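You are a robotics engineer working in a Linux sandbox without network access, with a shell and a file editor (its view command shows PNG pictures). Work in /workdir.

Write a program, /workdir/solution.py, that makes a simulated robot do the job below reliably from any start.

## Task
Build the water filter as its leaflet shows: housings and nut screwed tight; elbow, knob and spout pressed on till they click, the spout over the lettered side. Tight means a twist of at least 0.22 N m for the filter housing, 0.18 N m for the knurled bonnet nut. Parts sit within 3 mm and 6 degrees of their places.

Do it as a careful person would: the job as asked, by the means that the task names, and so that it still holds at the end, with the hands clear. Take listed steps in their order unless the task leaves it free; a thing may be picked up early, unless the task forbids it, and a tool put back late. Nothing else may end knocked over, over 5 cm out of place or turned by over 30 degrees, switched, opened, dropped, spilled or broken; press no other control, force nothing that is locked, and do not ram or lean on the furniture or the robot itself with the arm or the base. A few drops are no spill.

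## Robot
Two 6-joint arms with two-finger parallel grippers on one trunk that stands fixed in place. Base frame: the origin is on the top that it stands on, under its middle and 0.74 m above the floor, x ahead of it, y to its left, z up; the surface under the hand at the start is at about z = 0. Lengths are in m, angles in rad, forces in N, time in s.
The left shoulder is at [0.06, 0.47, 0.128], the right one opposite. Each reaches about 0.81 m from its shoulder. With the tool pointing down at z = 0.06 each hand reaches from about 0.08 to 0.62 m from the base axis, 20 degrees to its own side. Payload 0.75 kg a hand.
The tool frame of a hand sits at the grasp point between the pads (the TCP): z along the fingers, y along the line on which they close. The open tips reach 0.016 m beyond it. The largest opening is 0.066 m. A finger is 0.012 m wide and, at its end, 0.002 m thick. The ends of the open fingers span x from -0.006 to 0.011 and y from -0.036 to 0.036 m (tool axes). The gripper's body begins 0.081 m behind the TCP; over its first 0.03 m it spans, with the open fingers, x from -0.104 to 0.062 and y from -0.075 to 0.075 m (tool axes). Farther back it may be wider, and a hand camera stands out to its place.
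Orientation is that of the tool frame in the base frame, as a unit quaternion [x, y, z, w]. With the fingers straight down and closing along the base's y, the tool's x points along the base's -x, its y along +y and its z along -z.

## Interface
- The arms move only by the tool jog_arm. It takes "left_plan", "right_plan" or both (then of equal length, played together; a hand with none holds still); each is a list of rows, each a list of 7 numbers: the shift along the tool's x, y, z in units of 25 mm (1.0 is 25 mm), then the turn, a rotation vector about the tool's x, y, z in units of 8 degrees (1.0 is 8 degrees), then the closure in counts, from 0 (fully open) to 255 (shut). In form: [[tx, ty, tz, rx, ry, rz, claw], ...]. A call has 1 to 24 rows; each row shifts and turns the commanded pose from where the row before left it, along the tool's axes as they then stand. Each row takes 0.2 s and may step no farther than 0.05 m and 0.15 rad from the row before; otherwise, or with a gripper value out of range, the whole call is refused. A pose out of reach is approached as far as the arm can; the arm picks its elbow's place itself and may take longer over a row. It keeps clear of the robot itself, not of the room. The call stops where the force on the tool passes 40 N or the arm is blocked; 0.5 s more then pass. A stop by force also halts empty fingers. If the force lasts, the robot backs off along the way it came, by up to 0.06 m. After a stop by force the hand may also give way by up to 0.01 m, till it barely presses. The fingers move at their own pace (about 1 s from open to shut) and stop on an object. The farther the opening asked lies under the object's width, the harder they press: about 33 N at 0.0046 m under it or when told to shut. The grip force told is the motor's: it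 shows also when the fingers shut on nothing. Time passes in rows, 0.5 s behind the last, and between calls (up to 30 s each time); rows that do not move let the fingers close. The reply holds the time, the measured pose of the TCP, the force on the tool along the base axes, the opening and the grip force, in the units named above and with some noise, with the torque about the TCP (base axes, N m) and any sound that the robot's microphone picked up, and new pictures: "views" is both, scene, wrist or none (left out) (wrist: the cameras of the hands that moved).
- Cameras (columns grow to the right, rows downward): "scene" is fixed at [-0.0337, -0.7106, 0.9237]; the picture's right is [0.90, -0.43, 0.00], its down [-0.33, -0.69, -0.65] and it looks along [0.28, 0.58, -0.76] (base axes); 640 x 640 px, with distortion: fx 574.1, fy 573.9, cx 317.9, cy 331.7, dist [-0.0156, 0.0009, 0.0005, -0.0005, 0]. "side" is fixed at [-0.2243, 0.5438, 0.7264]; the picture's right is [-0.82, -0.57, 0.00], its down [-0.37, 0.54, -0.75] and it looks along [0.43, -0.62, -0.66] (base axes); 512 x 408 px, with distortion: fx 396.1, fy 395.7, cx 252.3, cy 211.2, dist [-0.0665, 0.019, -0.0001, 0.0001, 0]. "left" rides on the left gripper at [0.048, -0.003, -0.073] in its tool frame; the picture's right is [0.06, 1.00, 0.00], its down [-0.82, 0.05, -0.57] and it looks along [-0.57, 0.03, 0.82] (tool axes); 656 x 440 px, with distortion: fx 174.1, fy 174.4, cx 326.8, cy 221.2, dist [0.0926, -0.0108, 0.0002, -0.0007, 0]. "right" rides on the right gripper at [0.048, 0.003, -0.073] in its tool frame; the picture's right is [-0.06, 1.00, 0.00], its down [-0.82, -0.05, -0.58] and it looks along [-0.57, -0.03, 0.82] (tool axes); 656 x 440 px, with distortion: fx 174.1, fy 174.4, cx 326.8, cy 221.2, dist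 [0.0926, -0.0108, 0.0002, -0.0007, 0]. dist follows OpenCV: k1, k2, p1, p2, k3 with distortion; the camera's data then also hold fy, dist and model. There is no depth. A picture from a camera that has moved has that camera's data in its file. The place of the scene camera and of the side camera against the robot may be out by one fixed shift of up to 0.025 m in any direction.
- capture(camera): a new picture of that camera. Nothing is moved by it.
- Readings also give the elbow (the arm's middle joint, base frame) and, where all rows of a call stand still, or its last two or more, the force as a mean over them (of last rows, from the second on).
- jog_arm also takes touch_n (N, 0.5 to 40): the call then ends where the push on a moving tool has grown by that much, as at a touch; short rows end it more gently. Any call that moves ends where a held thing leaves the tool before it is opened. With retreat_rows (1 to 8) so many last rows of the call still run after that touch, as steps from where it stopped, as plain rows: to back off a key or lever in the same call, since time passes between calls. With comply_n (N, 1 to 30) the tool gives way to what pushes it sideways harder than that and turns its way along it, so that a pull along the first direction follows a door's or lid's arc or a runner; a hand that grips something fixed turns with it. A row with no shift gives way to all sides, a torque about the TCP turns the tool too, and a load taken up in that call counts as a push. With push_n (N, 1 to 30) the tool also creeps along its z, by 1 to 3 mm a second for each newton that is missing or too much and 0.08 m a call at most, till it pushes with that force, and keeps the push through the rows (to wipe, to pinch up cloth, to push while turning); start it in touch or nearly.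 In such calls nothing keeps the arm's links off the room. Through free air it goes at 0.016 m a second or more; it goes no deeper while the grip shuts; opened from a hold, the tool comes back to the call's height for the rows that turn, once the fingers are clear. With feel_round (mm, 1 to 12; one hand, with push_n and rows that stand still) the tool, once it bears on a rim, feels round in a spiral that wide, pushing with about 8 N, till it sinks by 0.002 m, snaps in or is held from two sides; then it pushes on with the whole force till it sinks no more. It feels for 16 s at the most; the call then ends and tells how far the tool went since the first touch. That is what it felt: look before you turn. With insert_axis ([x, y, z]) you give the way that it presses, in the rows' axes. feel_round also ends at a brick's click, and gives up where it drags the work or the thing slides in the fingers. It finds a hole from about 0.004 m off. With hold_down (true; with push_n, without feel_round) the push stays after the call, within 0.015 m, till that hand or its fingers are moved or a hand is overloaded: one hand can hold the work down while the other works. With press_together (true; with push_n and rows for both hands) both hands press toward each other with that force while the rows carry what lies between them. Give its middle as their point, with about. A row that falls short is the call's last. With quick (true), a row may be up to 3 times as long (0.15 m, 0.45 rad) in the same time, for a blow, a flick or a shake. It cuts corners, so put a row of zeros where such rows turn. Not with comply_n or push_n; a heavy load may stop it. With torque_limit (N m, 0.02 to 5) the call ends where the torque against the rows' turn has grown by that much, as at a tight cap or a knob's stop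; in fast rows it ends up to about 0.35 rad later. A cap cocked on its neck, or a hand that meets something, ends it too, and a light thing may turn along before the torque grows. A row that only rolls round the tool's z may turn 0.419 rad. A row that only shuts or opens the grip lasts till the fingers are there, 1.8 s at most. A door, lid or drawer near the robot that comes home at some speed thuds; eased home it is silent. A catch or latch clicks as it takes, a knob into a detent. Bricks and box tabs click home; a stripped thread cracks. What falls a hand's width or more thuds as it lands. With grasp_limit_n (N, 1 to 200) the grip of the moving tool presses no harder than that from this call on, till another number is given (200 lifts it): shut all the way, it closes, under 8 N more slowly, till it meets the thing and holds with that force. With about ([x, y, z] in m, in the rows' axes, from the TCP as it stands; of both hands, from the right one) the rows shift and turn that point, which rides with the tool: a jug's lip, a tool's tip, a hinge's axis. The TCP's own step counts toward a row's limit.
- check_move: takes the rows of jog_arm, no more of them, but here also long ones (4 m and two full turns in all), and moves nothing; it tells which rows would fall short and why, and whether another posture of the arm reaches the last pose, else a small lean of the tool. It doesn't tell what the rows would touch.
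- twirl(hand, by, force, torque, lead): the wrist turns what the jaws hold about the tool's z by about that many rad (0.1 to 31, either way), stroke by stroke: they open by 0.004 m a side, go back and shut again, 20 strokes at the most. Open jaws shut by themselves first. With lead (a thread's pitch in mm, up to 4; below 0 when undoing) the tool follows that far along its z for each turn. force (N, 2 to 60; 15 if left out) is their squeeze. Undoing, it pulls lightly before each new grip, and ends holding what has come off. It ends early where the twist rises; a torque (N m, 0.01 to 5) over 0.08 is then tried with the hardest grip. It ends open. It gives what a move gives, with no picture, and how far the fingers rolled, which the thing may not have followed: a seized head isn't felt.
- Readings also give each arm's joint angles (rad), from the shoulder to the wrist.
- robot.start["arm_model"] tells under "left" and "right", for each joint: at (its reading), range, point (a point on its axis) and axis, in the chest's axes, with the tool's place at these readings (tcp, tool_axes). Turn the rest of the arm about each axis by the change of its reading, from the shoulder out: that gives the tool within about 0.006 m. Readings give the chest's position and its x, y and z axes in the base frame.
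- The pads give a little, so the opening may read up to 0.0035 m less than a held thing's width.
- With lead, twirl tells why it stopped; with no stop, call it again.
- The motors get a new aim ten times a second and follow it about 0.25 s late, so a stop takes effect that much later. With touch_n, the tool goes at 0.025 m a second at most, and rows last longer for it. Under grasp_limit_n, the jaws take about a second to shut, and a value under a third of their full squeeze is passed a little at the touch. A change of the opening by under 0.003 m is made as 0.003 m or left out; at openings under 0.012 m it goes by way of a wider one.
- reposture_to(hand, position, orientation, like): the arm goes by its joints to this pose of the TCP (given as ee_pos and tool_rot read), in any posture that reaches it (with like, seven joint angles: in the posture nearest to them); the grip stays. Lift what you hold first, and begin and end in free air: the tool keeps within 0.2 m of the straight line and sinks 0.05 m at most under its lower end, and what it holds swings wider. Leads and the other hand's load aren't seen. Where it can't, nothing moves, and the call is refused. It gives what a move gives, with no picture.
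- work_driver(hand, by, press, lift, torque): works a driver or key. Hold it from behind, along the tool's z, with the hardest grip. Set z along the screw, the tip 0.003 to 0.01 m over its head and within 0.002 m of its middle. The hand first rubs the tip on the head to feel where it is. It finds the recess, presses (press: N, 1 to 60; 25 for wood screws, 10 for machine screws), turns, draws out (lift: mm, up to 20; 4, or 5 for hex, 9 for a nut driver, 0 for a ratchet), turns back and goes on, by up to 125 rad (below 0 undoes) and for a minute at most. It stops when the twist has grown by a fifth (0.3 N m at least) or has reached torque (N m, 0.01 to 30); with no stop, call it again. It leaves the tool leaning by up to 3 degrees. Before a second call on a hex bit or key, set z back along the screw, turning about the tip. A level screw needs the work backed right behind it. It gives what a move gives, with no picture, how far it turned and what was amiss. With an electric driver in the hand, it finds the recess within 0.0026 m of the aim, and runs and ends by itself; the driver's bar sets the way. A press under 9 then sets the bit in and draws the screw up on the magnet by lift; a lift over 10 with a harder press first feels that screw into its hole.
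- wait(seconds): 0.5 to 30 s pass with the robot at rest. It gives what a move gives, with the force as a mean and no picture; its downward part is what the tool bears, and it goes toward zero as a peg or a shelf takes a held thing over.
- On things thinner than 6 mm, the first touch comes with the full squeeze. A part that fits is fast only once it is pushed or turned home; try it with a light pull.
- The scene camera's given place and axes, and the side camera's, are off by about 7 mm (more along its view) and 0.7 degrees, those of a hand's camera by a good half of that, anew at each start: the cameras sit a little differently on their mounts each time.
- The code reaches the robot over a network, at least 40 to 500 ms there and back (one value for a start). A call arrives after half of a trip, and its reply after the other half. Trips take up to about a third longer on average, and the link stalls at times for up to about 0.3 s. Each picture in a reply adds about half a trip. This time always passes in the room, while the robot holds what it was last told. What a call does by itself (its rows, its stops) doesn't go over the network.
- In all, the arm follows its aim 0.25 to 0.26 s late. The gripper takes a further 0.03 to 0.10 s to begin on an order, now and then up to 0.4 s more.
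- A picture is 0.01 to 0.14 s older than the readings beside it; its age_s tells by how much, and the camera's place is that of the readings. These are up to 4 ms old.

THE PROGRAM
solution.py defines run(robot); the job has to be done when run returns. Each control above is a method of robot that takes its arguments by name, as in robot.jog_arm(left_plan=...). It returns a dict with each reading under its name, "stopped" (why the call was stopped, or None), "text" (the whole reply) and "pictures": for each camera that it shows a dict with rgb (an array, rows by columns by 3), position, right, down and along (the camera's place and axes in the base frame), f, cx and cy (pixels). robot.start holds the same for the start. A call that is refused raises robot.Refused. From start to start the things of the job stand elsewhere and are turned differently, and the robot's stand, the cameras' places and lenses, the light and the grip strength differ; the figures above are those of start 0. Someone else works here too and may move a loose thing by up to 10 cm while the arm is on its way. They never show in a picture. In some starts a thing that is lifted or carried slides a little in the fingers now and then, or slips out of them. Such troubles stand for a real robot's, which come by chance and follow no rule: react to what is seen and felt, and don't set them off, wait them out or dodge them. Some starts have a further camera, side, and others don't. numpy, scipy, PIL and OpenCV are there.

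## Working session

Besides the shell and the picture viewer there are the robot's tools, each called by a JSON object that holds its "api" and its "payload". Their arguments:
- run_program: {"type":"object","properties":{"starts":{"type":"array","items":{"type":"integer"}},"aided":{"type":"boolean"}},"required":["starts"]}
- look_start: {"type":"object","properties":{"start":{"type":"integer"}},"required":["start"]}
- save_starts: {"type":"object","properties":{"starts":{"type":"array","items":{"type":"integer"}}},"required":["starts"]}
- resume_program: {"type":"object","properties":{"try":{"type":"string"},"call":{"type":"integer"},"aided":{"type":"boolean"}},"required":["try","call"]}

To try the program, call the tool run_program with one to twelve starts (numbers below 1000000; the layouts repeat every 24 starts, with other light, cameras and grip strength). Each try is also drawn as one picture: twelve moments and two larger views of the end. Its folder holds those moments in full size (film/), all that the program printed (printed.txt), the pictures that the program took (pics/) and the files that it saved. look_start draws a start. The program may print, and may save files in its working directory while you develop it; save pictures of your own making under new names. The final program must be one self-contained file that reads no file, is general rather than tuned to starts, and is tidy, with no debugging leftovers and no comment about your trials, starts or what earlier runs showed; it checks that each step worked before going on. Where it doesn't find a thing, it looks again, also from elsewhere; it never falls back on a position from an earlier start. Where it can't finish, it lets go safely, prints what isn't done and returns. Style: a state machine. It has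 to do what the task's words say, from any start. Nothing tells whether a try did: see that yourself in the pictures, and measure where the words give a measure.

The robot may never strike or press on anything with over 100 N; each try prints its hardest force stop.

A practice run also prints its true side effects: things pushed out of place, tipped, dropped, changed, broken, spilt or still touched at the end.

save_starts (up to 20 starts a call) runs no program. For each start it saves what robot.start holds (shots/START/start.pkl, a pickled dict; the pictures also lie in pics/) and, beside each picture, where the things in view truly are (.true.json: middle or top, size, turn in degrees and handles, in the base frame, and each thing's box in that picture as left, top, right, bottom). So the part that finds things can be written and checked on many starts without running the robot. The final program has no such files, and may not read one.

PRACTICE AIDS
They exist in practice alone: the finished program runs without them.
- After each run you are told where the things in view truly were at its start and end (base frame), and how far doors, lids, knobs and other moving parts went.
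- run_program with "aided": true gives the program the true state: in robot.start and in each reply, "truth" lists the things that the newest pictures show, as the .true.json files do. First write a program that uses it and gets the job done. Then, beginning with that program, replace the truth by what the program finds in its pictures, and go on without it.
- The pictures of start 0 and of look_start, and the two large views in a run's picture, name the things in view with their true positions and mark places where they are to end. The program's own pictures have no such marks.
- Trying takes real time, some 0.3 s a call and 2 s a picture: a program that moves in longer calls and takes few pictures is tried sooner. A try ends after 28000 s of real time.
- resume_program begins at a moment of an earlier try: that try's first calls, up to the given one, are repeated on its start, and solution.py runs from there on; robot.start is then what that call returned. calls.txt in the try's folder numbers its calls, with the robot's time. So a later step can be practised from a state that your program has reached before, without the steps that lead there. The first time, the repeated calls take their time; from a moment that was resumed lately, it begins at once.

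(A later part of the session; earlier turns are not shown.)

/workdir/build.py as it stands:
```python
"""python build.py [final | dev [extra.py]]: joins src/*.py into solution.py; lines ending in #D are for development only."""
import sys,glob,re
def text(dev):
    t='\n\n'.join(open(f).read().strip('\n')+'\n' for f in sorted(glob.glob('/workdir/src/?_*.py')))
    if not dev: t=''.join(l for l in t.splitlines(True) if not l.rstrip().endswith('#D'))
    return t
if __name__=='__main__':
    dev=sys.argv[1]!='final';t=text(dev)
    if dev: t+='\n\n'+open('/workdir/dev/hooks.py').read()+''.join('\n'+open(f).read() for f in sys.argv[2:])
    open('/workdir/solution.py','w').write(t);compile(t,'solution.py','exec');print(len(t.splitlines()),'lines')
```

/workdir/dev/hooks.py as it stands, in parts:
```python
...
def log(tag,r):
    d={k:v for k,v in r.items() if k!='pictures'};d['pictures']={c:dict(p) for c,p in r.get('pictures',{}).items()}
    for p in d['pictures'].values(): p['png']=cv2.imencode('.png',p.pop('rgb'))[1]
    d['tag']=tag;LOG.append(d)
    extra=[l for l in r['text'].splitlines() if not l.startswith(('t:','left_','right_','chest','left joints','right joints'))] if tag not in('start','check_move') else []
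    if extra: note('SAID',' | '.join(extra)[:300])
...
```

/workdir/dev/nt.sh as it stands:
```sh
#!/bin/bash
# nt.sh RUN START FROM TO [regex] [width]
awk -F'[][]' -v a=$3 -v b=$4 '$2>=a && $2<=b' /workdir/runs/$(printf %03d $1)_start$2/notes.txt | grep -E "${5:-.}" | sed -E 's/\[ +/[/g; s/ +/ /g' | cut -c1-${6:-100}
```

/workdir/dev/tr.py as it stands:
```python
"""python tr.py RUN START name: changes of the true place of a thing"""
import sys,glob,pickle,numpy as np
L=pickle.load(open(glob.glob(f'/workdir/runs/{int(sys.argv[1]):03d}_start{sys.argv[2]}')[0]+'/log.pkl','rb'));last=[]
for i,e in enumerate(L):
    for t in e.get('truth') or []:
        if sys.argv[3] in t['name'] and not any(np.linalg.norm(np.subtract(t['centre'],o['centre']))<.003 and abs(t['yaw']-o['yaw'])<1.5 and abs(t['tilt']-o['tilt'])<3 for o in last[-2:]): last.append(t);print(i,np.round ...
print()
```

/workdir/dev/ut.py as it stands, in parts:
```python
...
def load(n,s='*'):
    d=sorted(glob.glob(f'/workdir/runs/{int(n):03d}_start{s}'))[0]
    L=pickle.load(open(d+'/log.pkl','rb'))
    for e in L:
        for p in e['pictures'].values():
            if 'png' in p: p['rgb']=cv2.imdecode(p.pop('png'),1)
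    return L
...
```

{"api": "resume_program", "payload": {"try": "023_start35", "call": 831, "aided": true}}

```text
start 35: the program ran to its end; ended at 1530 s after 59 calls; force stops 0; side effects: none; picture: runs/028_start35/film.png
truly, at the start (base frame, m): filter base middle [0.166, -0.03, 0.028], turned -104.0 degrees; red gasket middle [0.031, 0.29, 0.014], turned -84.0 degrees; pleated sediment cartridge middle [0.169, 0.23, 0.043], turned -79.0 degrees; cartridge stopper middle [0.249, -0.358, 0.024], turned -86.0 degrees; red gasket middle [0.04, 0.199, 0.014], turned -84.0 degrees; carbon cartridge middle [0.287, 0.281, 0.043], turned -107.0 degrees; cartridge stopper middle [0.253, -0.408, 0.024], turned -86.0 degrees; brass valve core middle [0.12, -0.349, 0.023], turned -101.0 degrees; spout collar middle [0.047, -0.174, 0.008], turned -95.0 degrees; inlet elbow middle [0.244, -0.291, 0.029], turned -86.0 degrees; filter housing middle [0.347, 0.101, 0.065], turned -104.0 degrees; filter housing middle [0.381, 0.226, 0.065], turned -112.0 degrees; knurled bonnet nut middle [0.384, -0.286, 0.007], turned -88.0 degrees; blue tap knob middle [0.36, -0.34, 0.012], turned -108.0 degrees; gooseneck spout middle [0.236, -0.465, 0.072], turned -86.0 degrees; fittings rack middle [0.25, -0.373, 0.011], turned -86.0 degrees
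truly, at the end (base frame, m): filter base middle [0.166, -0.03, 0.028], turned -104.0 degrees; red gasket middle [0.164, -0.038, 0.032], turned -24.0 degrees; pleated sediment cartridge middle [0.185, 0.043, 0.087], turned -31.0 degrees; cartridge stopper middle [0.185, 0.042, 0.131], turned -58.0 degrees; red gasket middle [0.186, 0.043, 0.033], turned -50.0 degrees; carbon cartridge middle [0.164, -0.039, 0.087], turned -121.0 degrees; cartridge stopper middle [0.164, -0.039, 0.131], turned -25.0 degrees; spout collar middle [0.134, -0.157, 0.038], turned 149.0 degrees; inlet elbow middle [0.201, 0.107, 0.061], turned -104.0 degrees; filter housing middle [0.164, -0.039, 0.1], turned -94.0 degrees; filter housing middle [0.185, 0.043, 0.1], turned -100.0 degrees; knurled bonnet nut middle [0.148, -0.102, 0.05], turned -89.0 degrees; blue tap knob middle [0.148, -0.102, 0.078], turned -62.0 degrees; gooseneck spout middle [0.113, -0.151, 0.096], turned -104.0 degrees; fittings rack middle [0.249, -0.373, 0.011], turned -86.0 degrees; water filter leaflet middle [0.519, -0.43, 0.133], turned -90.0 degrees
The filter is built.
```

```bash
cd /workdir; dev/nt.sh 28 35 0 2000 'PLAN|TROUBLE|STUDY|hold|SLID|peck|pressed|INSPECT|== (search|set_down|align|insert|rock)|  end|\] gap|TRUE (near|after|free)|snap' 125 | head -40
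```

```text
[840] STUDY spout 0.65 (array([242., -465., 72.]), 0)
[842] PLAN spout right -0.2 tips 39.5 lean -20 yaws -169 173 rest False
[851] gap 0.0099
[851] pinch [1.6 0.3 13.2] gap 0.0099
[858] hold [-0.2 0.1 0.7 0.4 -0.1 -0.1] [0.63 0.64] gap 0.0099
[860] hold [-0.2 0. 1. 0.4 -0.6 -0.2] [0.6 0.62] gap 0.0099
[860] TRUE near [131.4 -22.9 120. ] [0.055, 0.186] yaw 0.0 tilt 2 | mine [130.2 -20.3 120.3] 1 | base [0.166, -0.03] -104.0
[860] == insert spout t 1481.7 real 70 cpu 17 MB 216
[866] hold [-0.2 0. 1.8 0.3 0.2 -0.2] [0.6 0.62] gap 0.0099
[874] SAID heard: snap
[874] end 31.8 [4. 6.2 21.9] [-0.4 0.15 0.19]
[877] TRUE free [130.2 -22.2 96. ] [0.032, 0.161] yaw 0.0 tilt 0 | mine [130. -20.8 95.9] 0 | base [0.166, -0.03] -104.0
[888] INSPECT spout 0.48 [0.1 0. -0.8 -0.4 -0.3 0.9] at seat [0.492]
[888] TRUE after [130.2 -22.2 96. ] [0.032, 0.161] yaw 0.0 tilt 0 | mine [130. -20.8 95.9] 0 | base [0.166, -0.03] -104.0
```

```bash
cd /workdir; python build.py dev; cat > dev/sum.sh <<'E'
#!/bin/bash
# sum.sh RUN [regex]: per start, the notable notes
for d in /workdir/runs/$(printf %03d $1)_start*; do s=${d##*start}; echo "--- $s: pecks $(grep -c '  peck' $d/notes.txt) $(grep ' == ' $d/notes.txt | tail -1 | cut -c1-80)"
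awk -v rx="${2:-TROUBLE|SLID|== (align|rock|set_down)|Traceback}" '/ == /{k=$4" "$5} /\] hold/{h=$0} $0~rx{ if($0~/SLID/) print h, k, "SLID"; else print $0 }' $d/notes.txt | sed -E 's/\[ +/[/g; s/ +/ /g; s/gap 0[.0-9]+//' | cut -c1-100 | head -${3:-14}; done
E
chmod +x dev/sum.sh
```

```text
2090 lines
```

{"api": "run_program", "payload": {"starts": [49,63,34,55,46,47], "aided": true}}

```text
start 49: the program ran to its end; ended at 1369 s after 904 calls; force stops 0; side effects: none; picture: runs/029_start49/film.png
truly, at the start (base frame, m): filter base middle [0.191, -0.062, 0.028], turned -106.0 degrees; green check valve middle [0.067, 0.09, 0.006], turned -59.0 degrees; red gasket middle [0.161, 0.307, 0.014], turned -90.0 degrees; pleated sediment cartridge middle [0.194, 0.138, 0.043], turned -72.0 degrees; cartridge stopper middle [0.279, -0.402, 0.024], turned -84.0 degrees; red gasket middle [0.161, 0.215, 0.014], turned -90.0 degrees; carbon cartridge middle [0.267, 0.283, 0.043], turned -129.0 degrees; cartridge stopper middle [0.281, -0.452, 0.024], turned -84.0 degrees; brass valve core middle [0.066, -0.356, 0.023], turned -72.0 degrees; spout collar middle [0.147, -0.288, 0.008], turned -127.0 degrees; inlet elbow middle [0.277, -0.335, 0.029], turned -95.0 degrees; filter housing middle [0.351, 0.129, 0.065], turned -122.0 degrees; filter housing middle [0.361, 0.291, 0.065], turned -73.0 degrees; knurled bonnet nut middle [0.347, -0.237, 0.007], turned -84.0 degrees; blue tap knob middle [0.352, -0.409, 0.012], turned -101.0 degrees; gooseneck spout middle [0.254, -0.479, 0.072], turned -101.0 degrees
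truly, at the end (base frame, m): filter base middle [0.189, -0.064, 0.028], turned -107.0 degrees; red gasket middle [0.211, 0.008, 0.032], turned -50.0 degrees; pleated sediment cartridge middle [0.21, 0.008, 0.087], turned -15.0 degrees; cartridge stopper middle [0.186, -0.073, 0.131], turned -103.0 degrees; red gasket middle [0.187, -0.073, 0.032], turned -6.0 degrees; carbon cartridge middle [0.186, -0.073, 0.087], turned -132.0 degrees; cartridge stopper middle [0.21, 0.009, 0.131], turned 107.0 degrees; brass valve core middle [0.167, -0.135, 0.053], turned 154.0 degrees; spout collar middle [0.152, -0.189, 0.038], turned 94.0 degrees; inlet elbow middle [0.23, 0.071, 0.061], turned -108.0 degrees; filter housing middle [0.186, -0.073, 0.1], turned -160.0 degrees; filter housing middle [0.211, 0.008, 0.1], turned -80.0 degrees; knurled bonnet nut middle [0.167, -0.135, 0.05], turned -50.0 degrees; blue tap knob middle [0.167, -0.135, 0.078], turned -30.0 degrees; gooseneck spout middle [0.129, -0.182, 0.097], turned -106.0 degrees; fittings rack middle [0.279, -0.416, 0.011], turned -87.0 degrees
spout, rock: it does not click
spout, recover: row 4 steps farther than a row can; nothing moved
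spout, recover: row 4 steps farther than a row can; nothing moved
spout, recover: row 4 steps farther than a row can; nothing moved
spout, recover: row 4 steps farther than a row can; nothing moved
spout, recover: row 4 steps farther than a row can; nothing moved
spout, recover: row 4 steps farther than a row can; nothing moved
spout, recover: row 4 steps farther than a row can; nothing moved
spout, recover: row 4 steps farther than a row can; nothing moved
spout, recover: row 4 steps farther than a row can; nothing moved
spout, recover: row 4 steps farther than a row can; nothing moved
spout, recover: row 4 steps farther than a row can; nothing moved
Not done: spout

start 63: the program ran to its end; ended at 2422 s after 1304 calls; force stops 0; side effects: none; picture: runs/029_start63/film.png
truly, at the start (base frame, m): filter base middle [0.21, -0.058, 0.028], turned -92.0 degrees; green check valve middle [0.097, 0.031, 0.006], turned -54.0 degrees; red gasket middle [0.007, 0.211, 0.014], turned -73.0 degrees; pleated sediment cartridge middle [0.23, 0.182, 0.043], turned -94.0 degrees; cartridge stopper middle [0.255, -0.432, 0.024], turned -87.0 degrees; red gasket middle [0.033, 0.123, 0.014], turned -73.0 degrees; carbon cartridge middle [0.313, 0.201, 0.043], turned -104.0 degrees; cartridge stopper middle [0.292, -0.508, 0.033], turned -146.0 degrees; brass valve core middle [0.048, -0.248, 0.023], turned -96.0 degrees; spout collar middle [0.132, -0.278, 0.008], turned -102.0 degrees; inlet elbow middle [0.246, -0.466, 0.03], turned 106.0 degrees; filter housing middle [0.407, 0.188, 0.065], turned -100.0 degrees; filter housing middle [0.335, 0.281, 0.065], turned -107.0 degrees; knurled bonnet nut middle [0.334, -0.251, 0.007], turned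 -82.0 degrees; blue tap knob middle [0.329, -0.312, 0.012], turned -90.0 degrees; gooseneck spout middle [0.232, -0.536, 0.021], turned -158.0 degrees
truly, at the end (base frame, m): filter base middle [0.211, -0.058, 0.028], turned -92.0 degrees; red gasket middle [0.213, 0.017, 0.032], turned 176.0 degrees; pleated sediment cartridge middle [0.213, 0.017, 0.087], turned -35.0 degrees; cartridge stopper middle [0.213, 0.018, 0.131], turned -72.0 degrees; red gasket middle [0.21, -0.067, 0.032], turned -25.0 degrees; carbon cartridge middle [0.211, -0.067, 0.087], turned 148.0 degrees; cartridge stopper middle [0.211, -0.067, 0.131], turned 31.0 degrees; brass valve core middle [0.209, -0.132, 0.053], turned -102.0 degrees; spout collar middle [0.207, -0.188, 0.038], turned 121.0 degrees; inlet elbow middle [0.215, 0.083, 0.061], turned -92.0 degrees; filter housing middle [0.211, -0.067, 0.1], turned -93.0 degrees; filter housing middle [0.213, 0.018, 0.1], turned -84.0 degrees; knurled bonnet nut middle [0.209, -0.132, 0.05], turned -96.0 degrees; blue tap knob middle [0.209, -0.132, 0.078], turned -50.0 degrees; gooseneck spout middle [0.231, -0.537, 0.021], turned -158.0 degrees; fittings rack middle [0.258, -0.447, 0.011], turned -75.0 degrees
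knob, insert: it has given way in the fingers
spout, approach: the hand does not get there
spout, recover: the arm does not get there
spout, recover: the arm does not get there
spout, recover: the arm does not get there
spout, recover: the arm does not get there
spout, recover: the arm does not get there
spout, recover: the arm does not get there
spout, recover: the arm does not get there
spout, recover: the arm does not get there
spout, recover: the arm does not get there
spout, recover: the arm does not get there
spout, recover: the arm does not get there
Not done: spout

start 34: the program ran to its end; ended at 1323 s after 869 calls; force stops 0; side effects: none; picture: runs/029_start34/film.png
truly, at the start (base frame, m): filter base middle [0.215, -0.039, 0.028], turned -79.0 degrees; green check valve middle [0.24, 0.185, 0.006], turned -55.0 degrees; red gasket middle [0.039, 0.278, 0.014], turned -72.0 degrees; pleated sediment cartridge middle [0.334, 0.074, 0.043], turned -96.0 degrees; cartridge stopper middle [0.242, -0.331, 0.024], turned -81.0 degrees; red gasket middle [0.068, 0.19, 0.014], turned -72.0 degrees; carbon cartridge middle [0.298, 0.22, 0.043], turned -93.0 degrees; cartridge stopper middle [0.25, -0.381, 0.024], turned -81.0 degrees; brass valve core middle [0.133, -0.376, 0.023], turned -87.0 degrees; spout collar middle [0.091, -0.14, 0.008], turned -83.0 degrees; inlet elbow middle [0.23, -0.265, 0.029], turned -81.0 degrees; filter housing middle [0.375, 0.198, 0.065], turned -77.0 degrees; filter housing middle [0.305, 0.301, 0.065], turned -84.0 degrees; knurled bonnet nut middle [0.342, -0.27, 0.007], turned -99.0 degrees; blue tap knob middle [0.347, -0.342, 0.012], turned -87.0 degrees; gooseneck spout middle [0.232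, -0.43, 0.071], turned -96.0 degrees
truly, at the end (base frame, m): filter base middle [0.215, -0.04, 0.028], turned -78.0 degrees; red gasket middle [0.216, -0.049, 0.032], turned 9.0 degrees; pleated sediment cartridge middle [0.199, 0.035, 0.087], turned -38.0 degrees; cartridge stopper middle [0.216, -0.049, 0.131], turned -114.0 degrees; red gasket middle [0.199, 0.035, 0.032], turned -172.0 degrees; carbon cartridge middle [0.216, -0.049, 0.087], turned -147.0 degrees; cartridge stopper middle [0.2, 0.035, 0.131], turned 82.0 degrees; brass valve core middle [0.23, -0.112, 0.053], turned 130.0 degrees; spout collar middle [0.241, -0.167, 0.038], turned 138.0 degrees; inlet elbow middle [0.186, 0.099, 0.061], turned -79.0 degrees; filter housing middle [0.216, -0.049, 0.1], turned -86.0 degrees; filter housing middle [0.199, 0.034, 0.1], turned -47.0 degrees; knurled bonnet nut middle [0.229, -0.112, 0.05], turned -92.0 degrees; blue tap knob middle [0.23, -0.112, 0.078], turned -31.0 degrees; gooseneck spout middle [0.22, -0.171, 0.096], turned -80.0 degrees; fittings rack middle [0.243, -0.347, 0.011], turned -80.0 degrees
The filter is built.

start 55: the program ran to its end; ended at 1656 s after 983 calls; force stops 1, the hardest at 47 N; side effects: none; picture: runs/029_start55/film.png
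truly, at the start (base frame, m): filter base middle [0.185, -0.054, 0.028], turned -86.0 degrees; green check valve middle [0.111, 0.176, 0.006], turned -57.0 degrees; red gasket middle [0.156, 0.348, 0.014], turned -92.0 degrees; pleated sediment cartridge middle [0.152, 0.189, 0.043], turned -92.0 degrees; cartridge stopper middle [0.203, -0.363, 0.024], turned -89.0 degrees; red gasket middle [0.153, 0.256, 0.014], turned -92.0 degrees; carbon cartridge middle [0.242, 0.258, 0.043], turned -115.0 degrees; cartridge stopper middle [0.204, -0.413, 0.024], turned -89.0 degrees; brass valve core middle [0.026, -0.191, 0.023], turned -58.0 degrees; spout collar middle [0.088, -0.199, 0.008], turned -107.0 degrees; inlet elbow middle [0.201, -0.296, 0.029], turned -89.0 degrees; filter housing middle [0.33, 0.141, 0.065], turned -111.0 degrees; filter housing middle [0.355, 0.295, 0.065], turned -83.0 degrees; knurled bonnet nut middle [0.409, -0.158, 0.007], turned -52.0 degrees; blue tap knob middle [0.307, -0.407, 0.012], turned -101.0 degrees; gooseneck spout middle [0.184, -0.468, 0.072], turned -89.0 degrees
truly, at the end (base frame, m): filter base middle [0.185, -0.054, 0.028], turned -87.0 degrees; red gasket middle [0.18, 0.022, 0.032], turned -180.0 degrees; pleated sediment cartridge middle [0.18, 0.021, 0.087], turned -29.0 degrees; cartridge stopper middle [0.181, 0.021, 0.131], turned -101.0 degrees; red gasket middle [0.185, -0.064, 0.033], turned 176.0 degrees; carbon cartridge middle [0.185, -0.063, 0.087], turned -113.0 degrees; cartridge stopper middle [0.186, -0.063, 0.131], turned 49.0 degrees; brass valve core middle [0.189, -0.128, 0.053], turned -54.0 degrees; spout collar middle [0.192, -0.184, 0.038], turned 107.0 degrees; inlet elbow middle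 [0.176, 0.087, 0.061], turned -87.0 degrees; filter housing middle [0.185, -0.063, 0.1], turned -142.0 degrees; filter housing middle [0.18, 0.021, 0.1], turned -69.0 degrees; knurled bonnet nut middle [0.189, -0.128, 0.05], turned 118.0 degrees; blue tap knob middle [0.189, -0.128, 0.078], turned -41.0 degrees; gooseneck spout middle [0.171, -0.186, 0.096], turned -85.0 degrees; fittings rack middle [0.203, -0.378, 0.011], turned -89.0 degrees
check valve, approach: it is not between the fingers
check valve, approach: it is not between the fingers
The filter is built.

start 46: the program ran to its end; ended at 709 s after 353 calls; force stops 0; side effects: none; picture: runs/029_start46/film.png
truly, at the start (base frame, m): filter base middle [0.167, -0.046, 0.028], turned -71.0 degrees; green check valve middle [-0.013, 0.092, 0.006], turned -96.0 degrees; red gasket middle [-0.022, 0.292, 0.014], turned -85.0 degrees; pleated sediment cartridge middle [0.055, 0.174, 0.043], turned -99.0 degrees; cartridge stopper middle [0.206, -0.331, 0.024], turned -90.0 degrees; red gasket middle [-0.014, 0.2, 0.014], turned -85.0 degrees; carbon cartridge middle [0.163, 0.261, 0.043], turned -82.0 degrees; cartridge stopper middle [0.205, -0.381, 0.024], turned -90.0 degrees; brass valve core middle [0.13, -0.345, 0.023], turned -107.0 degrees; spout collar middle [0.036, -0.19, 0.008], turned -103.0 degrees; inlet elbow middle [0.206, -0.263, 0.029], turned -90.0 degrees; filter housing middle [0.361, 0.166, 0.065], turned -63.0 degrees; filter housing middle [0.276, 0.274, 0.065], turned -56.0 degrees; knurled bonnet nut middle [0.294, -0.263, 0.007], turned -82.0 degrees; blue tap knob middle [0.28, -0.353, 0.012], turned -92.0 degrees; gooseneck spout middle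 [0.184, -0.436, 0.072], turned -90.0 degrees
truly, at the end (base frame, m): filter base middle [0.167, -0.046, 0.028], turned -71.0 degrees; red gasket middle [-0.022, 0.292, 0.014], turned -85.0 degrees; pleated sediment cartridge middle [0.055, 0.174, 0.043], turned -99.0 degrees; cartridge stopper middle [0.206, -0.331, 0.024], turned -90.0 degrees; red gasket middle [-0.014, 0.2, 0.014], turned -85.0 degrees; carbon cartridge middle [0.163, 0.261, 0.043], turned -82.0 degrees; cartridge stopper middle [0.205, -0.381, 0.024], turned -90.0 degrees; brass valve core middle [0.13, -0.345, 0.023], turned -107.0 degrees; spout collar middle [0.036, -0.19, 0.008], turned -103.0 degrees; inlet elbow middle [0.12, 0.087, 0.061], turned -58.0 degrees; filter housing middle [0.361, 0.166, 0.065], turned -63.0 degrees; filter housing middle [0.276, 0.274, 0.065], turned -56.0 degrees; knurled bonnet nut middle [0.294, -0.263, 0.007], turned -82.0 degrees; blue tap knob middle [0.28, -0.353, 0.012], turned -92.0 degrees; gooseneck spout middle [0.184, -0.436, 0.072], turned -90.0 degrees; water filter leaflet middle [0.451, -0.396, 0.133], turned -86.0 degrees
Not done: elbow, gasket, gasket, sediment cartridge, carbon cartridge, stopper, stopper, housing, housing, valve core, bonnet nut, knob, collar, spout

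start 47: the program ran to its end; ended at 1413 s after 926 calls; force stops 1, the hardest at 40 N; side effects: none; picture: runs/029_start47/film.png
truly, at the start (base frame, m): filter base middle [0.218, -0.053, 0.028], turned -109.0 degrees; green check valve middle [0.025, 0.072, 0.006], turned -97.0 degrees; red gasket middle [0.047, 0.313, 0.014], turned -58.0 degrees; pleated sediment cartridge middle [0.211, 0.214, 0.043], turned -62.0 degrees; cartridge stopper middle [0.22, -0.391, 0.024], turned -80.0 degrees; red gasket middle [0.095, 0.235, 0.014], turned -58.0 degrees; carbon cartridge middle [0.316, 0.261, 0.043], turned -68.0 degrees; cartridge stopper middle [0.217, -0.44, 0.024], turned -82.0 degrees; brass valve core middle [0.029, -0.237, 0.023], turned -87.0 degrees; spout collar middle [0.078, -0.282, 0.008], turned -79.0 degrees; inlet elbow middle [0.225, -0.323, 0.029], turned -89.0 degrees; filter housing middle [0.365, 0.165, 0.065], turned -83.0 degrees; filter housing middle [0.237, 0.344, 0.065], turned -73.0 degrees; knurled bonnet nut middle [0.348, -0.202, 0.007], turned -84.0 degrees; blue tap knob middle [0.338, -0.32, 0.012], turned -98.0 degrees; gooseneck spout middle [0.192, -0.489, 0.072], turned -106.0 degrees
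truly, at the end (base frame, m): filter base middle [0.217, -0.056, 0.028], turned -109.0 degrees; green check valve middle [0.26, 0.071, 0.036], turned 20.0 degrees; red gasket middle [0.214, -0.064, 0.033], turned 172.0 degrees; pleated sediment cartridge middle [0.242, 0.017, 0.087], turned -20.0 degrees; cartridge stopper middle [0.215, -0.064, 0.131], turned -131.0 degrees; red gasket middle [0.242, 0.016, 0.032], turned -51.0 degrees; carbon cartridge middle [0.215, -0.064, 0.087], turned 104.0 degrees; cartridge stopper middle [0.242, 0.016, 0.131], turned 79.0 degrees; spout collar middle [0.175, -0.178, 0.038], turned 115.0 degrees; inlet elbow middle [0.263, 0.078, 0.061], turned -108.0 degrees; filter housing middle [0.214, -0.064, 0.1], turned -122.0 degrees; filter housing middle [0.241, 0.016, 0.1], turned -82.0 degrees; knurled bonnet nut middle [0.193, -0.126, 0.05], turned -96.0 degrees; blue tap knob middle [0.193, -0.125, 0.078], turned -71.0 degrees; gooseneck spout middle [0.155, -0.172, 0.096], turned -109.0 degrees; fittings rack middle [0.219, -0.405, 0.011], turned -94.0 degrees
The filter is built.
```

```bash
cd /workdir; dev/sum.sh 29
```

```text
--- 34: pecks 2 [867] == finish spout t 1312.6 real 2601 cpu 371 MB 394
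--- 46: pecks 0 [350] == finish elbow t 701.6 real 1255 cpu 248 MB 301
[146] == align elbow t 295.3 real 870 cpu 209 MB 301
[171] == align elbow t 344.1 real 919 cpu 214 MB 301
[194] == align elbow t 390.9 real 965 cpu 220 MB 301
[217] == align elbow t 437.8 real 1006 cpu 223 MB 301
[240] == align elbow t 483.1 real 1047 cpu 228 MB 301
[263] == align elbow t 529.3 real 1090 cpu 232 MB 301
[286] == align elbow t 575.8 real 1132 cpu 237 MB 301
[312] == align elbow t 626.1 real 1182 cpu 243 MB 301
[336] == align elbow t 673.8 real 1228 cpu 247 MB 301
--- 47: pecks 11 [924] == finish spout t 1404.2 real 2701 cpu 354 MB 382
[234] hold [0. 0.2 0.8 0.1 -0.1 0.1] [0.73 0.78]  gasket t SLID
[847] hold [0.3 0. 4. -0.3 -0.6 -0. ] [0.23 0.48]  collar t SLID
--- 49: pecks 8 [891] == abandon spout t 1366.1 real 2628 cpu 371 MB 378
[669] hold [-0.7 0.1 -0.2 -0.4 0.1 0.3] [0.23 0.31]  bonnet nut SLID
[854] hold [0.1 0.1 0.6 -0.5 -6.3 0.5] [0.34 0.4 ]  spout t SLID
[869] == rock spout t 1342.9 real 2551 cpu 371 MB 377
[880] TROUBLE it does not click
[881] TROUBLE row 4 steps farther than a row can; nothing moved
[882] TROUBLE row 4 steps farther than a row can; nothing moved
[883] TROUBLE row 4 steps farther than a row can; nothing moved
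[884] TROUBLE row 4 steps farther than a row can; nothing moved
[885] TROUBLE row 4 steps farther than a row can; nothing moved
[886] TROUBLE row 4 steps farther than a row can; nothing moved
[887] TROUBLE row 4 steps farther than a row can; nothing moved
[888] TROUBLE row 4 steps farther than a row can; nothing moved
[889] TROUBLE row 4 steps farther than a row can; nothing moved
[890] TROUBLE row 4 steps farther than a row can; nothing moved
--- 55: pecks 5 [981] == finish spout t 1646.4 real 2879 cpu 405 MB 407
[70] TROUBLE it is not between the fingers
[106] TROUBLE it is not between the fingers
[296] hold [0.3 0.2 1.1 0.5 -1.8 -0. ] [0.71 0.79]  gasket t SLID
[734] hold [-1.4 0.2 1.3 -0.4 2.5 0.5] [0.33 0.4 ]  bonnet nut SLID
--- 63: pecks 22 [1302] == abandon spout t 2419.8 real 3985 cpu 1089 MB 427
[393] == set_down elbow t 898.3 real 1843 cpu 711 MB 343
[464] hold [-0.7 -0. -1.8 0.2 3.2 0.1] [0.2 0.49]  elbow t SLID
[728] hold [0.5 0. 1.4 0.2 -0.6 -0.2] [0.32 0.42]  stopper t SLID
[1154] hold [0.2 0. -0.3 -0.7 12. 0.4] [0.15 0.38]  knob t SLID
[1154] TROUBLE it has given way in the fingers
[1171] hold [-0.1 -0. 0.3 -0.1 6.5 0.6] [0.27 0.4 ]  knob t SLID
[1258] TROUBLE the hand does not get there
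[1262] TROUBLE the arm does not get there
[1266] TROUBLE the arm does not get there
[1270] TROUBLE the arm does not get there
[1274] TROUBLE the arm does not get there
[1278] TROUBLE the arm does not get there
[1282] TROUBLE the arm does not get there
[1286] TROUBLE the arm does not get there
```

```bash
cd /workdir; dev/nt.sh 29 46 95 172 'PLAN|STUDY|hold|INSPECT|  end|\] gap|pinch|TRUE|snap|part moved|turn|sink|rests|polished' 135 | head -60; python dev/tr.py 29 46 elbow
```

```text
[97] INSPECT check valve 0.24 [-0. 0.1 5.4 0.1 -0. 0. ] at seat [0.339]
[97] TRUE after [-134.1 0.7 36. ] [0.03, 0.042] yaw 244.0 tilt 0 | mine [-134. -0. 36.] 0 | base [0.167, -0.046] -71.0
[109] rests [(np.float64(0.2), 168), (np.float64(0.45), 0), (np.float64(0.18), 163), (np.float64(0.17), 50)]
[109] polished 0.4 1
[109] polished 0.4 1
[109] polished 0.23 175
[109] polished 0.19 173
[109] STUDY elbow 0.45 (array([204., -265., 28.]), 0)
[109] TRUE studied [217.9 -33.8 29. ] [0.011, 0.046] yaw -19.0 tilt 0 | mine [218.1 -32. 28.5] 0 | base [0.167, -0.046] -71.0
[111] PLAN elbow right 2.4 tips 17 lean -10 yaws 89 108 rest False
[113] part moved [0.5 -0.6 0.2 -4.3 -17.2 -11.5] [0.434]
[113] TRUE hover [217.9 -33.8 29. ] [0.011, 0.046] yaw -19.0 tilt 0 | mine [218.2 -32.5 28.5] 1 | base [0.167, -0.046] -71.0
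[118] part moved [0.3 -0.1 0.2 4.3 1.5 7.8] [0.421]
[118] TRUE at [217.9 -33.8 29. ] [0.011, 0.046] yaw -19.0 tilt 0 | mine [218.4 -32.8 28.8] 1 | base [0.167, -0.046] -71.0
[119] gap 0.0165
[119] pinch [1.3 0.6 12.1] gap 0.0165
[119] TRUE shut [218.2 -32.8 29. ] [0.011, 0.046] yaw -19.0 tilt 0 | mine [218.6 -32.3 28.8] 1 | base [0.167, -0.046] -71.0
[122] hold [0.1 -0. 0. -0.1 0.5 -0.1] [0.25 0.24] gap 0.0165
[122] TRUE over [-143.9 -3.3 91. ] [0.073, 0.108] yaw 13.0 tilt 0 | mine [-143.5 -2.3 91.4] 0 | base [0.167, -0.046] -71.0
[124] hold [-0.2 0. 0.2 -0.1 0.5 -0.4] [0.23 0.22] gap 0.0165
[124] TRUE near [-142.7 -2.7 79. ] [0.062, 0.097] yaw 13.0 tilt 0 | mine [-142. -1.2 79.7] 0 | base [0.167, -0.046] -71.0
[125] sink [0.7 0.8 55.6] 0.1 [-0.2 1.5 4.7] [-0.33 0.15 0.02]
[126] sink [0.8 -0.5 51.3] 0.1 [0.4 0.4 3.7] [-0.26 0. 0.08]
[127] sink [1. 0.1 48.3] 0.1 [-0.1 0.9 6. ] [-0.42 -0.03 0.04]
[128] hold [0.4 0.1 -0.4 0.3 1.8 -1. ] [0.19 0.17] gap 0.0165
[128] sink [1. 0.1 48.1] 0.1 [0.1 1.2 5.7] [-0.34 -0.05 0.07]
[129] sink [0.9 -0.1 44.8] 0.1 [2.9 11.2 11.7] [-0.46 -0.12 0.05]
[130] sink [1. -0. 44.8] 0.1 [2.7 9. 13.3] [-0.55 -0.1 0.08]
[131] sink [0.9 0. 44.8] 4.1 [1.7 11.4 13.6] [-0.42 -0.04 0.04]
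[132] sink [0.9 -0.1 44.7] 8.1 [2.7 12.3 16.8] [-0.37 -0.08 0.07]
[133] sink [0.8 -0. 44.6] 12.1 [0.7 8.7 20.8] [-0.38 -0.12 0.06]
[134] SAID heard: snap
[134] sink [0.6 0.2 43.4] 16.1 [2.2 12.2 24.9] [-0.46 -0.02 0.09]
[134] end 43.2 [2.2 12.2 24.9] [-0.46 -0.02 0.09]
[137] TRUE free [-141.1 -1.1 61. ] [0.043, 0.078] yaw 13.0 tilt 0 | mine [-141.7 -0. 60.7] 0 | base [0.167, -0.046] -71.0
[146] INSPECT elbow 0.38 [0.3 0. 0.2 0.5 0.2 11.6] at seat [0.27]
[146] TRUE after [-141.1 -1.1 61. ] [0.043, 0.078] yaw 13.0 tilt 0 | mine [-141.7 0. 60.5] 0 | base [0.167, -0.046] -71.0
[156] turn 177 [0.5 -0.3 62. ] T 0.24 [0.8 2.2 4.4] 0.0165 30.1
[157] turn 174 [0.2 -0.4 62. ] T 0.19 [4. 21.2 1.7] 0.0165 29.7
[158] turn 171 [-0.2 -0.5 62. ] T 0.18 [2.9 18.4 2.9] 0.0165 30.2
[159] turn 168 [-0.2 -0.5 62. ] T 0.25 [3.6 19. 1.8] 0.0165 30.0
[171] INSPECT elbow 0.38 [0.3 0.2 0.1 0.7 0.3 11.9] at seat [0.267]
[171] TRUE after [-141.1 -1.1 61. ] [0.043, 0.078] yaw 13.0 tilt 0 | mine [-141.7 0. 60.5] 0 | base [0.167, -0.046] -71.0
0 [ 206 -263   29] y-90 t0 | 120 [ 205 -264   59] y-78 t1 | 122 [117  89  91] y-58 t0 | 123 [118  88  80] y-58 t0 | 125 [120  88  72] y-58 t0 | 126 [119  87  68] y-58 t0 | 127 [119  87  65] y-58 t0 | 129 [119  87  62] y-58 t1 | 
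```

```bash
cd /workdir; dev/nt.sh 29 49 825 881 'PLAN|STUDY|hold|  end|\] gap|pinch|TRUE (shut|near)|snap|peck|sink' 112 | awk 'NR<14 || NR%3==0'; echo; dev/nt.sh 29 63 1225 1263 'PLAN|STUDY|creep|SAID|travel|part moved' 190; cat > dev/jj.py <<'E'
"""python jj.py RUN START arm calls..: joints, position, force"""
import sys,glob,pickle,numpy as np
np.set_printoptions(suppress=True,precision=2)
L=pickle.load(open(glob.glob(f'/workdir/runs/{int(sys.argv[1]):03d}_start{sys.argv[2]}')[0]+'/log.pkl','rb'));a=sys.argv[3]
for i in map(int,sys.argv[4:]):
    e=L[i]
    if a+'_ee_pos' in e: print(i,np.delete(e[[k for k in e if k.startswith(a+'_joint')][0]],2),np.round(np.array(e[a+'_ee_pos'])*1e3),e[a+'_wrist_force'],e[a+'_finger_gap'])
E
python dev/jj.py 29 49 left 856 868 880;python dev/jj.py 29 49 right 856 868 880; python dev/jj.py 29 63 right 1245 1250 1258 1260 1261 1262 1266; python dev/tr.py 29 49 spout
```

```text
[836] STUDY spout 0.35 (array([219., -450., 23.]), 99)
[840] PLAN spout right 7.5 tips 39.5 lean 52 yaws -68 -77 rest False
[849] gap 0.0101
[849] pinch [1. -0.3 12.5] gap 0.0101
[849] TRUE shut [359.6 142.6 23. ] [-0.014, 0.06] yaw -72.0 tilt 97 | mine [360.8 145.3 24.4] 98 | base [0.19, -
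[854] hold [0.1 0.1 0.6 -0.5 -6.3 0.5] [0.34 0.4 ] gap 0.0099
[856] hold [0.4 0.2 -1.4 -0.2 -1.8 -0.5] [0.43 0.45] gap 0.0099
[856] TRUE near [133.7 -19.9 124. ] [0.055, 0.193] yaw -5.0 tilt 8 | mine [132.1 -21.9 121.1] 0 | base [0.19, -0
[859] sink [0.7 -0.3 47.9] 0.1 [-1.5 0.3 3.2] [-0.21 -0.25 -0.03]
[860] sink [-0. -0. 45.] 0.1 [1.1 0.4 3.6] [-0.05 0. 0.21]
[861] sink [-0.4 -0.3 44.7] 0.1 [-1.6 -2.5 8.7] [-0.28 -0.15 -0.15]
[862] peck [0.8 0.4 48. ] [-0.6 0. 44.7] [-2.1 -5.1 13.5]
[863] peck [0.8 0.4 48. ] [-0.2 0. 44.5] [-0.2 -5.2 12.5]
[864] sink [1.2 1.8 39.1] 0.1 [1.7 0. 4.5] [0.25 0.16 0.3 ]
[866] sink [0.9 1.6 36.1] 0.1 [0.1 -0.6 8.5] [-0.36 -0.22 -0.09]
[869] sink [-0.4 15.4 20.3] 0.1 [-0.4 -2.2 11.8] [-0.34 -0.15 -0.06]
[871] sink [-0.9 11.6 21.1] 0.1 [-1.3 2.3 2.8] [0. -0.11 -0.03]
[874] sink [-4.1 8.6 27.6] 0.1 [2.3 2.4 4.3] [-0.12 -0.16 -0.04]
[877] sink [-2.3 9.8 23.2] 0.1 [0.7 3.8 5.1] [-0.18 -0.23 -0.11]
[880] sink [-3.6 8.2 18.7] 0.1 [-1.6 -1.5 11. ] [-0.3 -0.08 -0.07]

[1231] travel 13 margin 10 ends [23. 58.]
[1234] travel 18 margin 35 ends [58. 58.]
[1237] travel 18 margin 35 ends [58. 58.]
[1238] STUDY spout 0.44 (array([227., -538., 19.]), 90)
[1240] PLAN spout right 6.1 tips 39.5 lean 52 yaws -68 -62 rest False
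[1241] travel 32 margin -1 ends [58. 19.]
[1243] part moved [0.8 -0.4 -0.4 34.4 -54. 40.5] [0.548]
[1245] creep [2.2 -0.7 -7.1]
[1246] SAID right hand out of reach, approached as far as the arm can: row 1 (row 1: the arm would meet the robot's body; short by 0.006 m and 0.017 rad)
[1246] creep [2.2 -0.7 -6.9]
[1247] SAID right hand out of reach, approached as far as the arm can: row 1 (row 1: the arm would meet the robot's body; short by 0.009 m and 0.017 rad)
[1247] creep [2.2 -0.7 -6.9]
[1248] SAID right hand out of reach, approached as far as the arm can: row 1 (row 1: the arm would meet the robot's body; short by 0.011 m and 0.017 rad)
[1248] creep [2.2 -0.7 -6.9]
[1249] SAID right hand out of reach, approached as far as the arm can: row 1 (row 1: the arm would meet the robot's body; short by 0.012 m and 0.017 rad)
[1249] creep [2.2 -0.7 -6.9]
[1250] SAID right hand out of reach, approached as far as the arm can: row 1 (row 1: the arm would meet the robot's body; short by 0.012 m and 0.017 rad)
[1250] creep [2.2 -0.7 -6.9]
[1251] SAID right hand out of reach, approached as far as the arm can: row 1 (row 1: the arm would meet the robot's body; short by 0.014 m and 0.017 rad)
[1252] part moved [0.3 0.1 -0.9 2.1 -9.8 -4.2] [0.527]
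[1252] creep [2.6 -1.6 -6.9]
[1253] SAID right hand out of reach, approached as far as the arm can: row 1 (row 1: the arm would meet the robot's body; short by 0.013 m and 0.035 rad)
[1253] creep [2.6 -1.6 -6.9]
[1254] SAID right hand out of reach, approached as far as the arm can: row 1 (row 1: the arm would meet the robot's body; short by 0.014 m and 0.035 rad)
[1254] creep [2.6 -1.6 -6.9]
[1255] SAID right hand out of reach, approached as far as the arm can: row 1 (row 1: the arm would meet the robot's body; short by 0.014 m and 0.035 rad)
[1255] creep [2.6 -1.6 -6.9]
[1256] SAID right hand out of reach, approached as far as the arm can: row 1 (row 1: the arm would meet the robot's body; short by 0.014 m and 0.035 rad)
[1256] creep [2.6 -1.6 -6.9]
[1257] SAID right hand out of reach, approached as far as the arm can: row 1 (row 1: the arm would meet the robot's body; short by 0.014 m and 0.035 rad)
[1257] creep [2.6 -1.6 -6.9]
[1258] SAID right hand out of reach, approached as far as the arm can: row 1 (row 1: the arm would meet the robot's body; short by 0.015 m and 0.035 rad)
[1261] SAID right hand out of reach, approached as far as the arm can: row 1 (row 1: the arm would meet the robot's body; short by 0.008 m and 0.017 rad)
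[1262] SAID right hand out of reach, approached as far as the arm can: row 1 (row 1: the arm would meet the robot's body; short by 0.008 m and 0.017 rad)
856 [ 0.22 -0.46  2.04  0.04  1.58 -1.34] [269. 416. 220.] [6.0, -1.2, 3.5] 0.0655
868 [ 0.22 -0.46  2.04  0.04  1.58 -1.34] [269. 416. 220.] [6.2, -2.8, 3.0] 0.0655
880 [ 0.22 -0.46  2.04  0.04  1.58 -1.34] [269. 416. 220.] [6.3, -1.4, 3.4] 0.0655
856 [ 0.73 -0.32  2.72  1.41  0.83  0.93] [ 142. -202.   97.] [-1.5, 1.0, 3.0] 0.0099
868 [ 0.72 -0.19  2.75  1.55  0.85  0.7 ] [ 141. -201.   72.] [0.1, -0.2, 9.5] 0.0099
880 [ 0.63 -0.04  2.74  1.58  1.06  0.41] [ 134. -201.   70.] [-1.6, -1.5, 11.0] 0.0099
1245 [ 0.36 -0.3   2.78 -0.94  0.93  2.28] [ 248. -537.   44.] [0.5, 1.5, 5.6] 0.0255
1250 [ 0.36 -0.3   2.78 -0.94  0.93  2.28] [ 248. -537.   44.] [0.9, 1.0, 4.9] 0.0255
1258 [ 0.36 -0.3   2.78 -0.94  0.93  2.28] [ 248. -537.   44.] [0.6, 1.3, 5.2] 0.0255
1260 [ 0.36 -0.3   2.78 -0.94  0.93  2.28] [ 248. -537.   44.] [1.7, 2.1, 5.9] 0.0255
1261 [ 0.36 -0.3   2.78 -0.94  0.92  2.28] [ 248. -537.   43.] [-1.1, 0.6, 3.9] 0.0347
1262 [ 0.36 -0.3   2.78 -0.94  0.92  2.28] [ 248. -537.   43.] [-1.3, 1.0, 4.2] 0.0347
1266 [ 0.36 -0.3   2.78 -0.94  0.92  2.27] [ 248. -538.   43.] [-0.8, 1.3, 0.8] 0.0435
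0 [ 147 -288    8] y-127 t0 | 0 [ 254 -479   72] y-101 t26 | 124 [ 226 -450   23] y-179 t97 | 125 [ 147 -288    8] y-127 t0 | 807 [ 147 -288   37] y-128 t0 | 807 [ 227 -449   23] y-179 t98 | 810 [ 152 -193   77] y101 t0 | 811 [ 153 -188   76] y95 t0 | 811 [ 227 -449   23] y-179 t98 | 812 [ 153 -190   65] y95 t0 | 814 [ 153 -190   59] y95 t0 | 814 [ 227 -449   23] y-179 t98 | 815 [ 153 -189   56] y95 t0 | 816 [ 153 -190   53] y95 t0 | 816 [ 227 -449   23] y-179 t98 | 819 [ 153 -190   47] y95 t1 | 820 [ 153 -189   44] y95 t0 | 820 [ 227 -449   23] y-179 t98 | 822 [ 154 -189   38] y95 t0 | 850 [ 229 -448   52] y-178 t96 | 854 [ 133 -184  134] y-111 t2 | 855 [ 154 -189   38] y95 t0 | 855 [ 134 -187  124] y-111 t8 | 857 [ 134 -187  119] y-111 t8 | 858 [ 154 -189   38] y95 t0 | 859 [ 135 -186  115] y-111 t8 | 860 [ 135 -186  112] y-111 t8 | 861 [ 154 -189   38] y95 t0 | 863 [ 136 -185  112] y-113 t7 | 864 [ 136 -186  106] y-112 t5 | 865 [ 154 -189   38] y95 t0 | 866 [ 136 -186  103] y-112 t5 | 868 [ 136 -183   99] y-113 t3 | 869 [ 154 -189   38] y95 t0 | 870 [ 131 -183  103] y-110 t2 | 871 [ 132 -183   99] y-110 t1 | 872 [ 153 -189   38] y94 t0 | 872 [ 130 -184  102] y-107 t2 | 873 [ 128 -185  107] y-104 t4 | 874 [ 152 -189   38] y94 t0 | 875 [ 130 -184  103] y-104 t2 | 876 [ 127 -188  103] y-104 t6 | 877 [ 152 -189   38] y94 t0 | 877 [ 129 -188  100] y-104 t5 | 879 [ 129 -187   98] y-107 t4 | 880 [ 152 -189   38] y94 t0 | 893 [ 129 -182   97] y-106 t2 | 
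```

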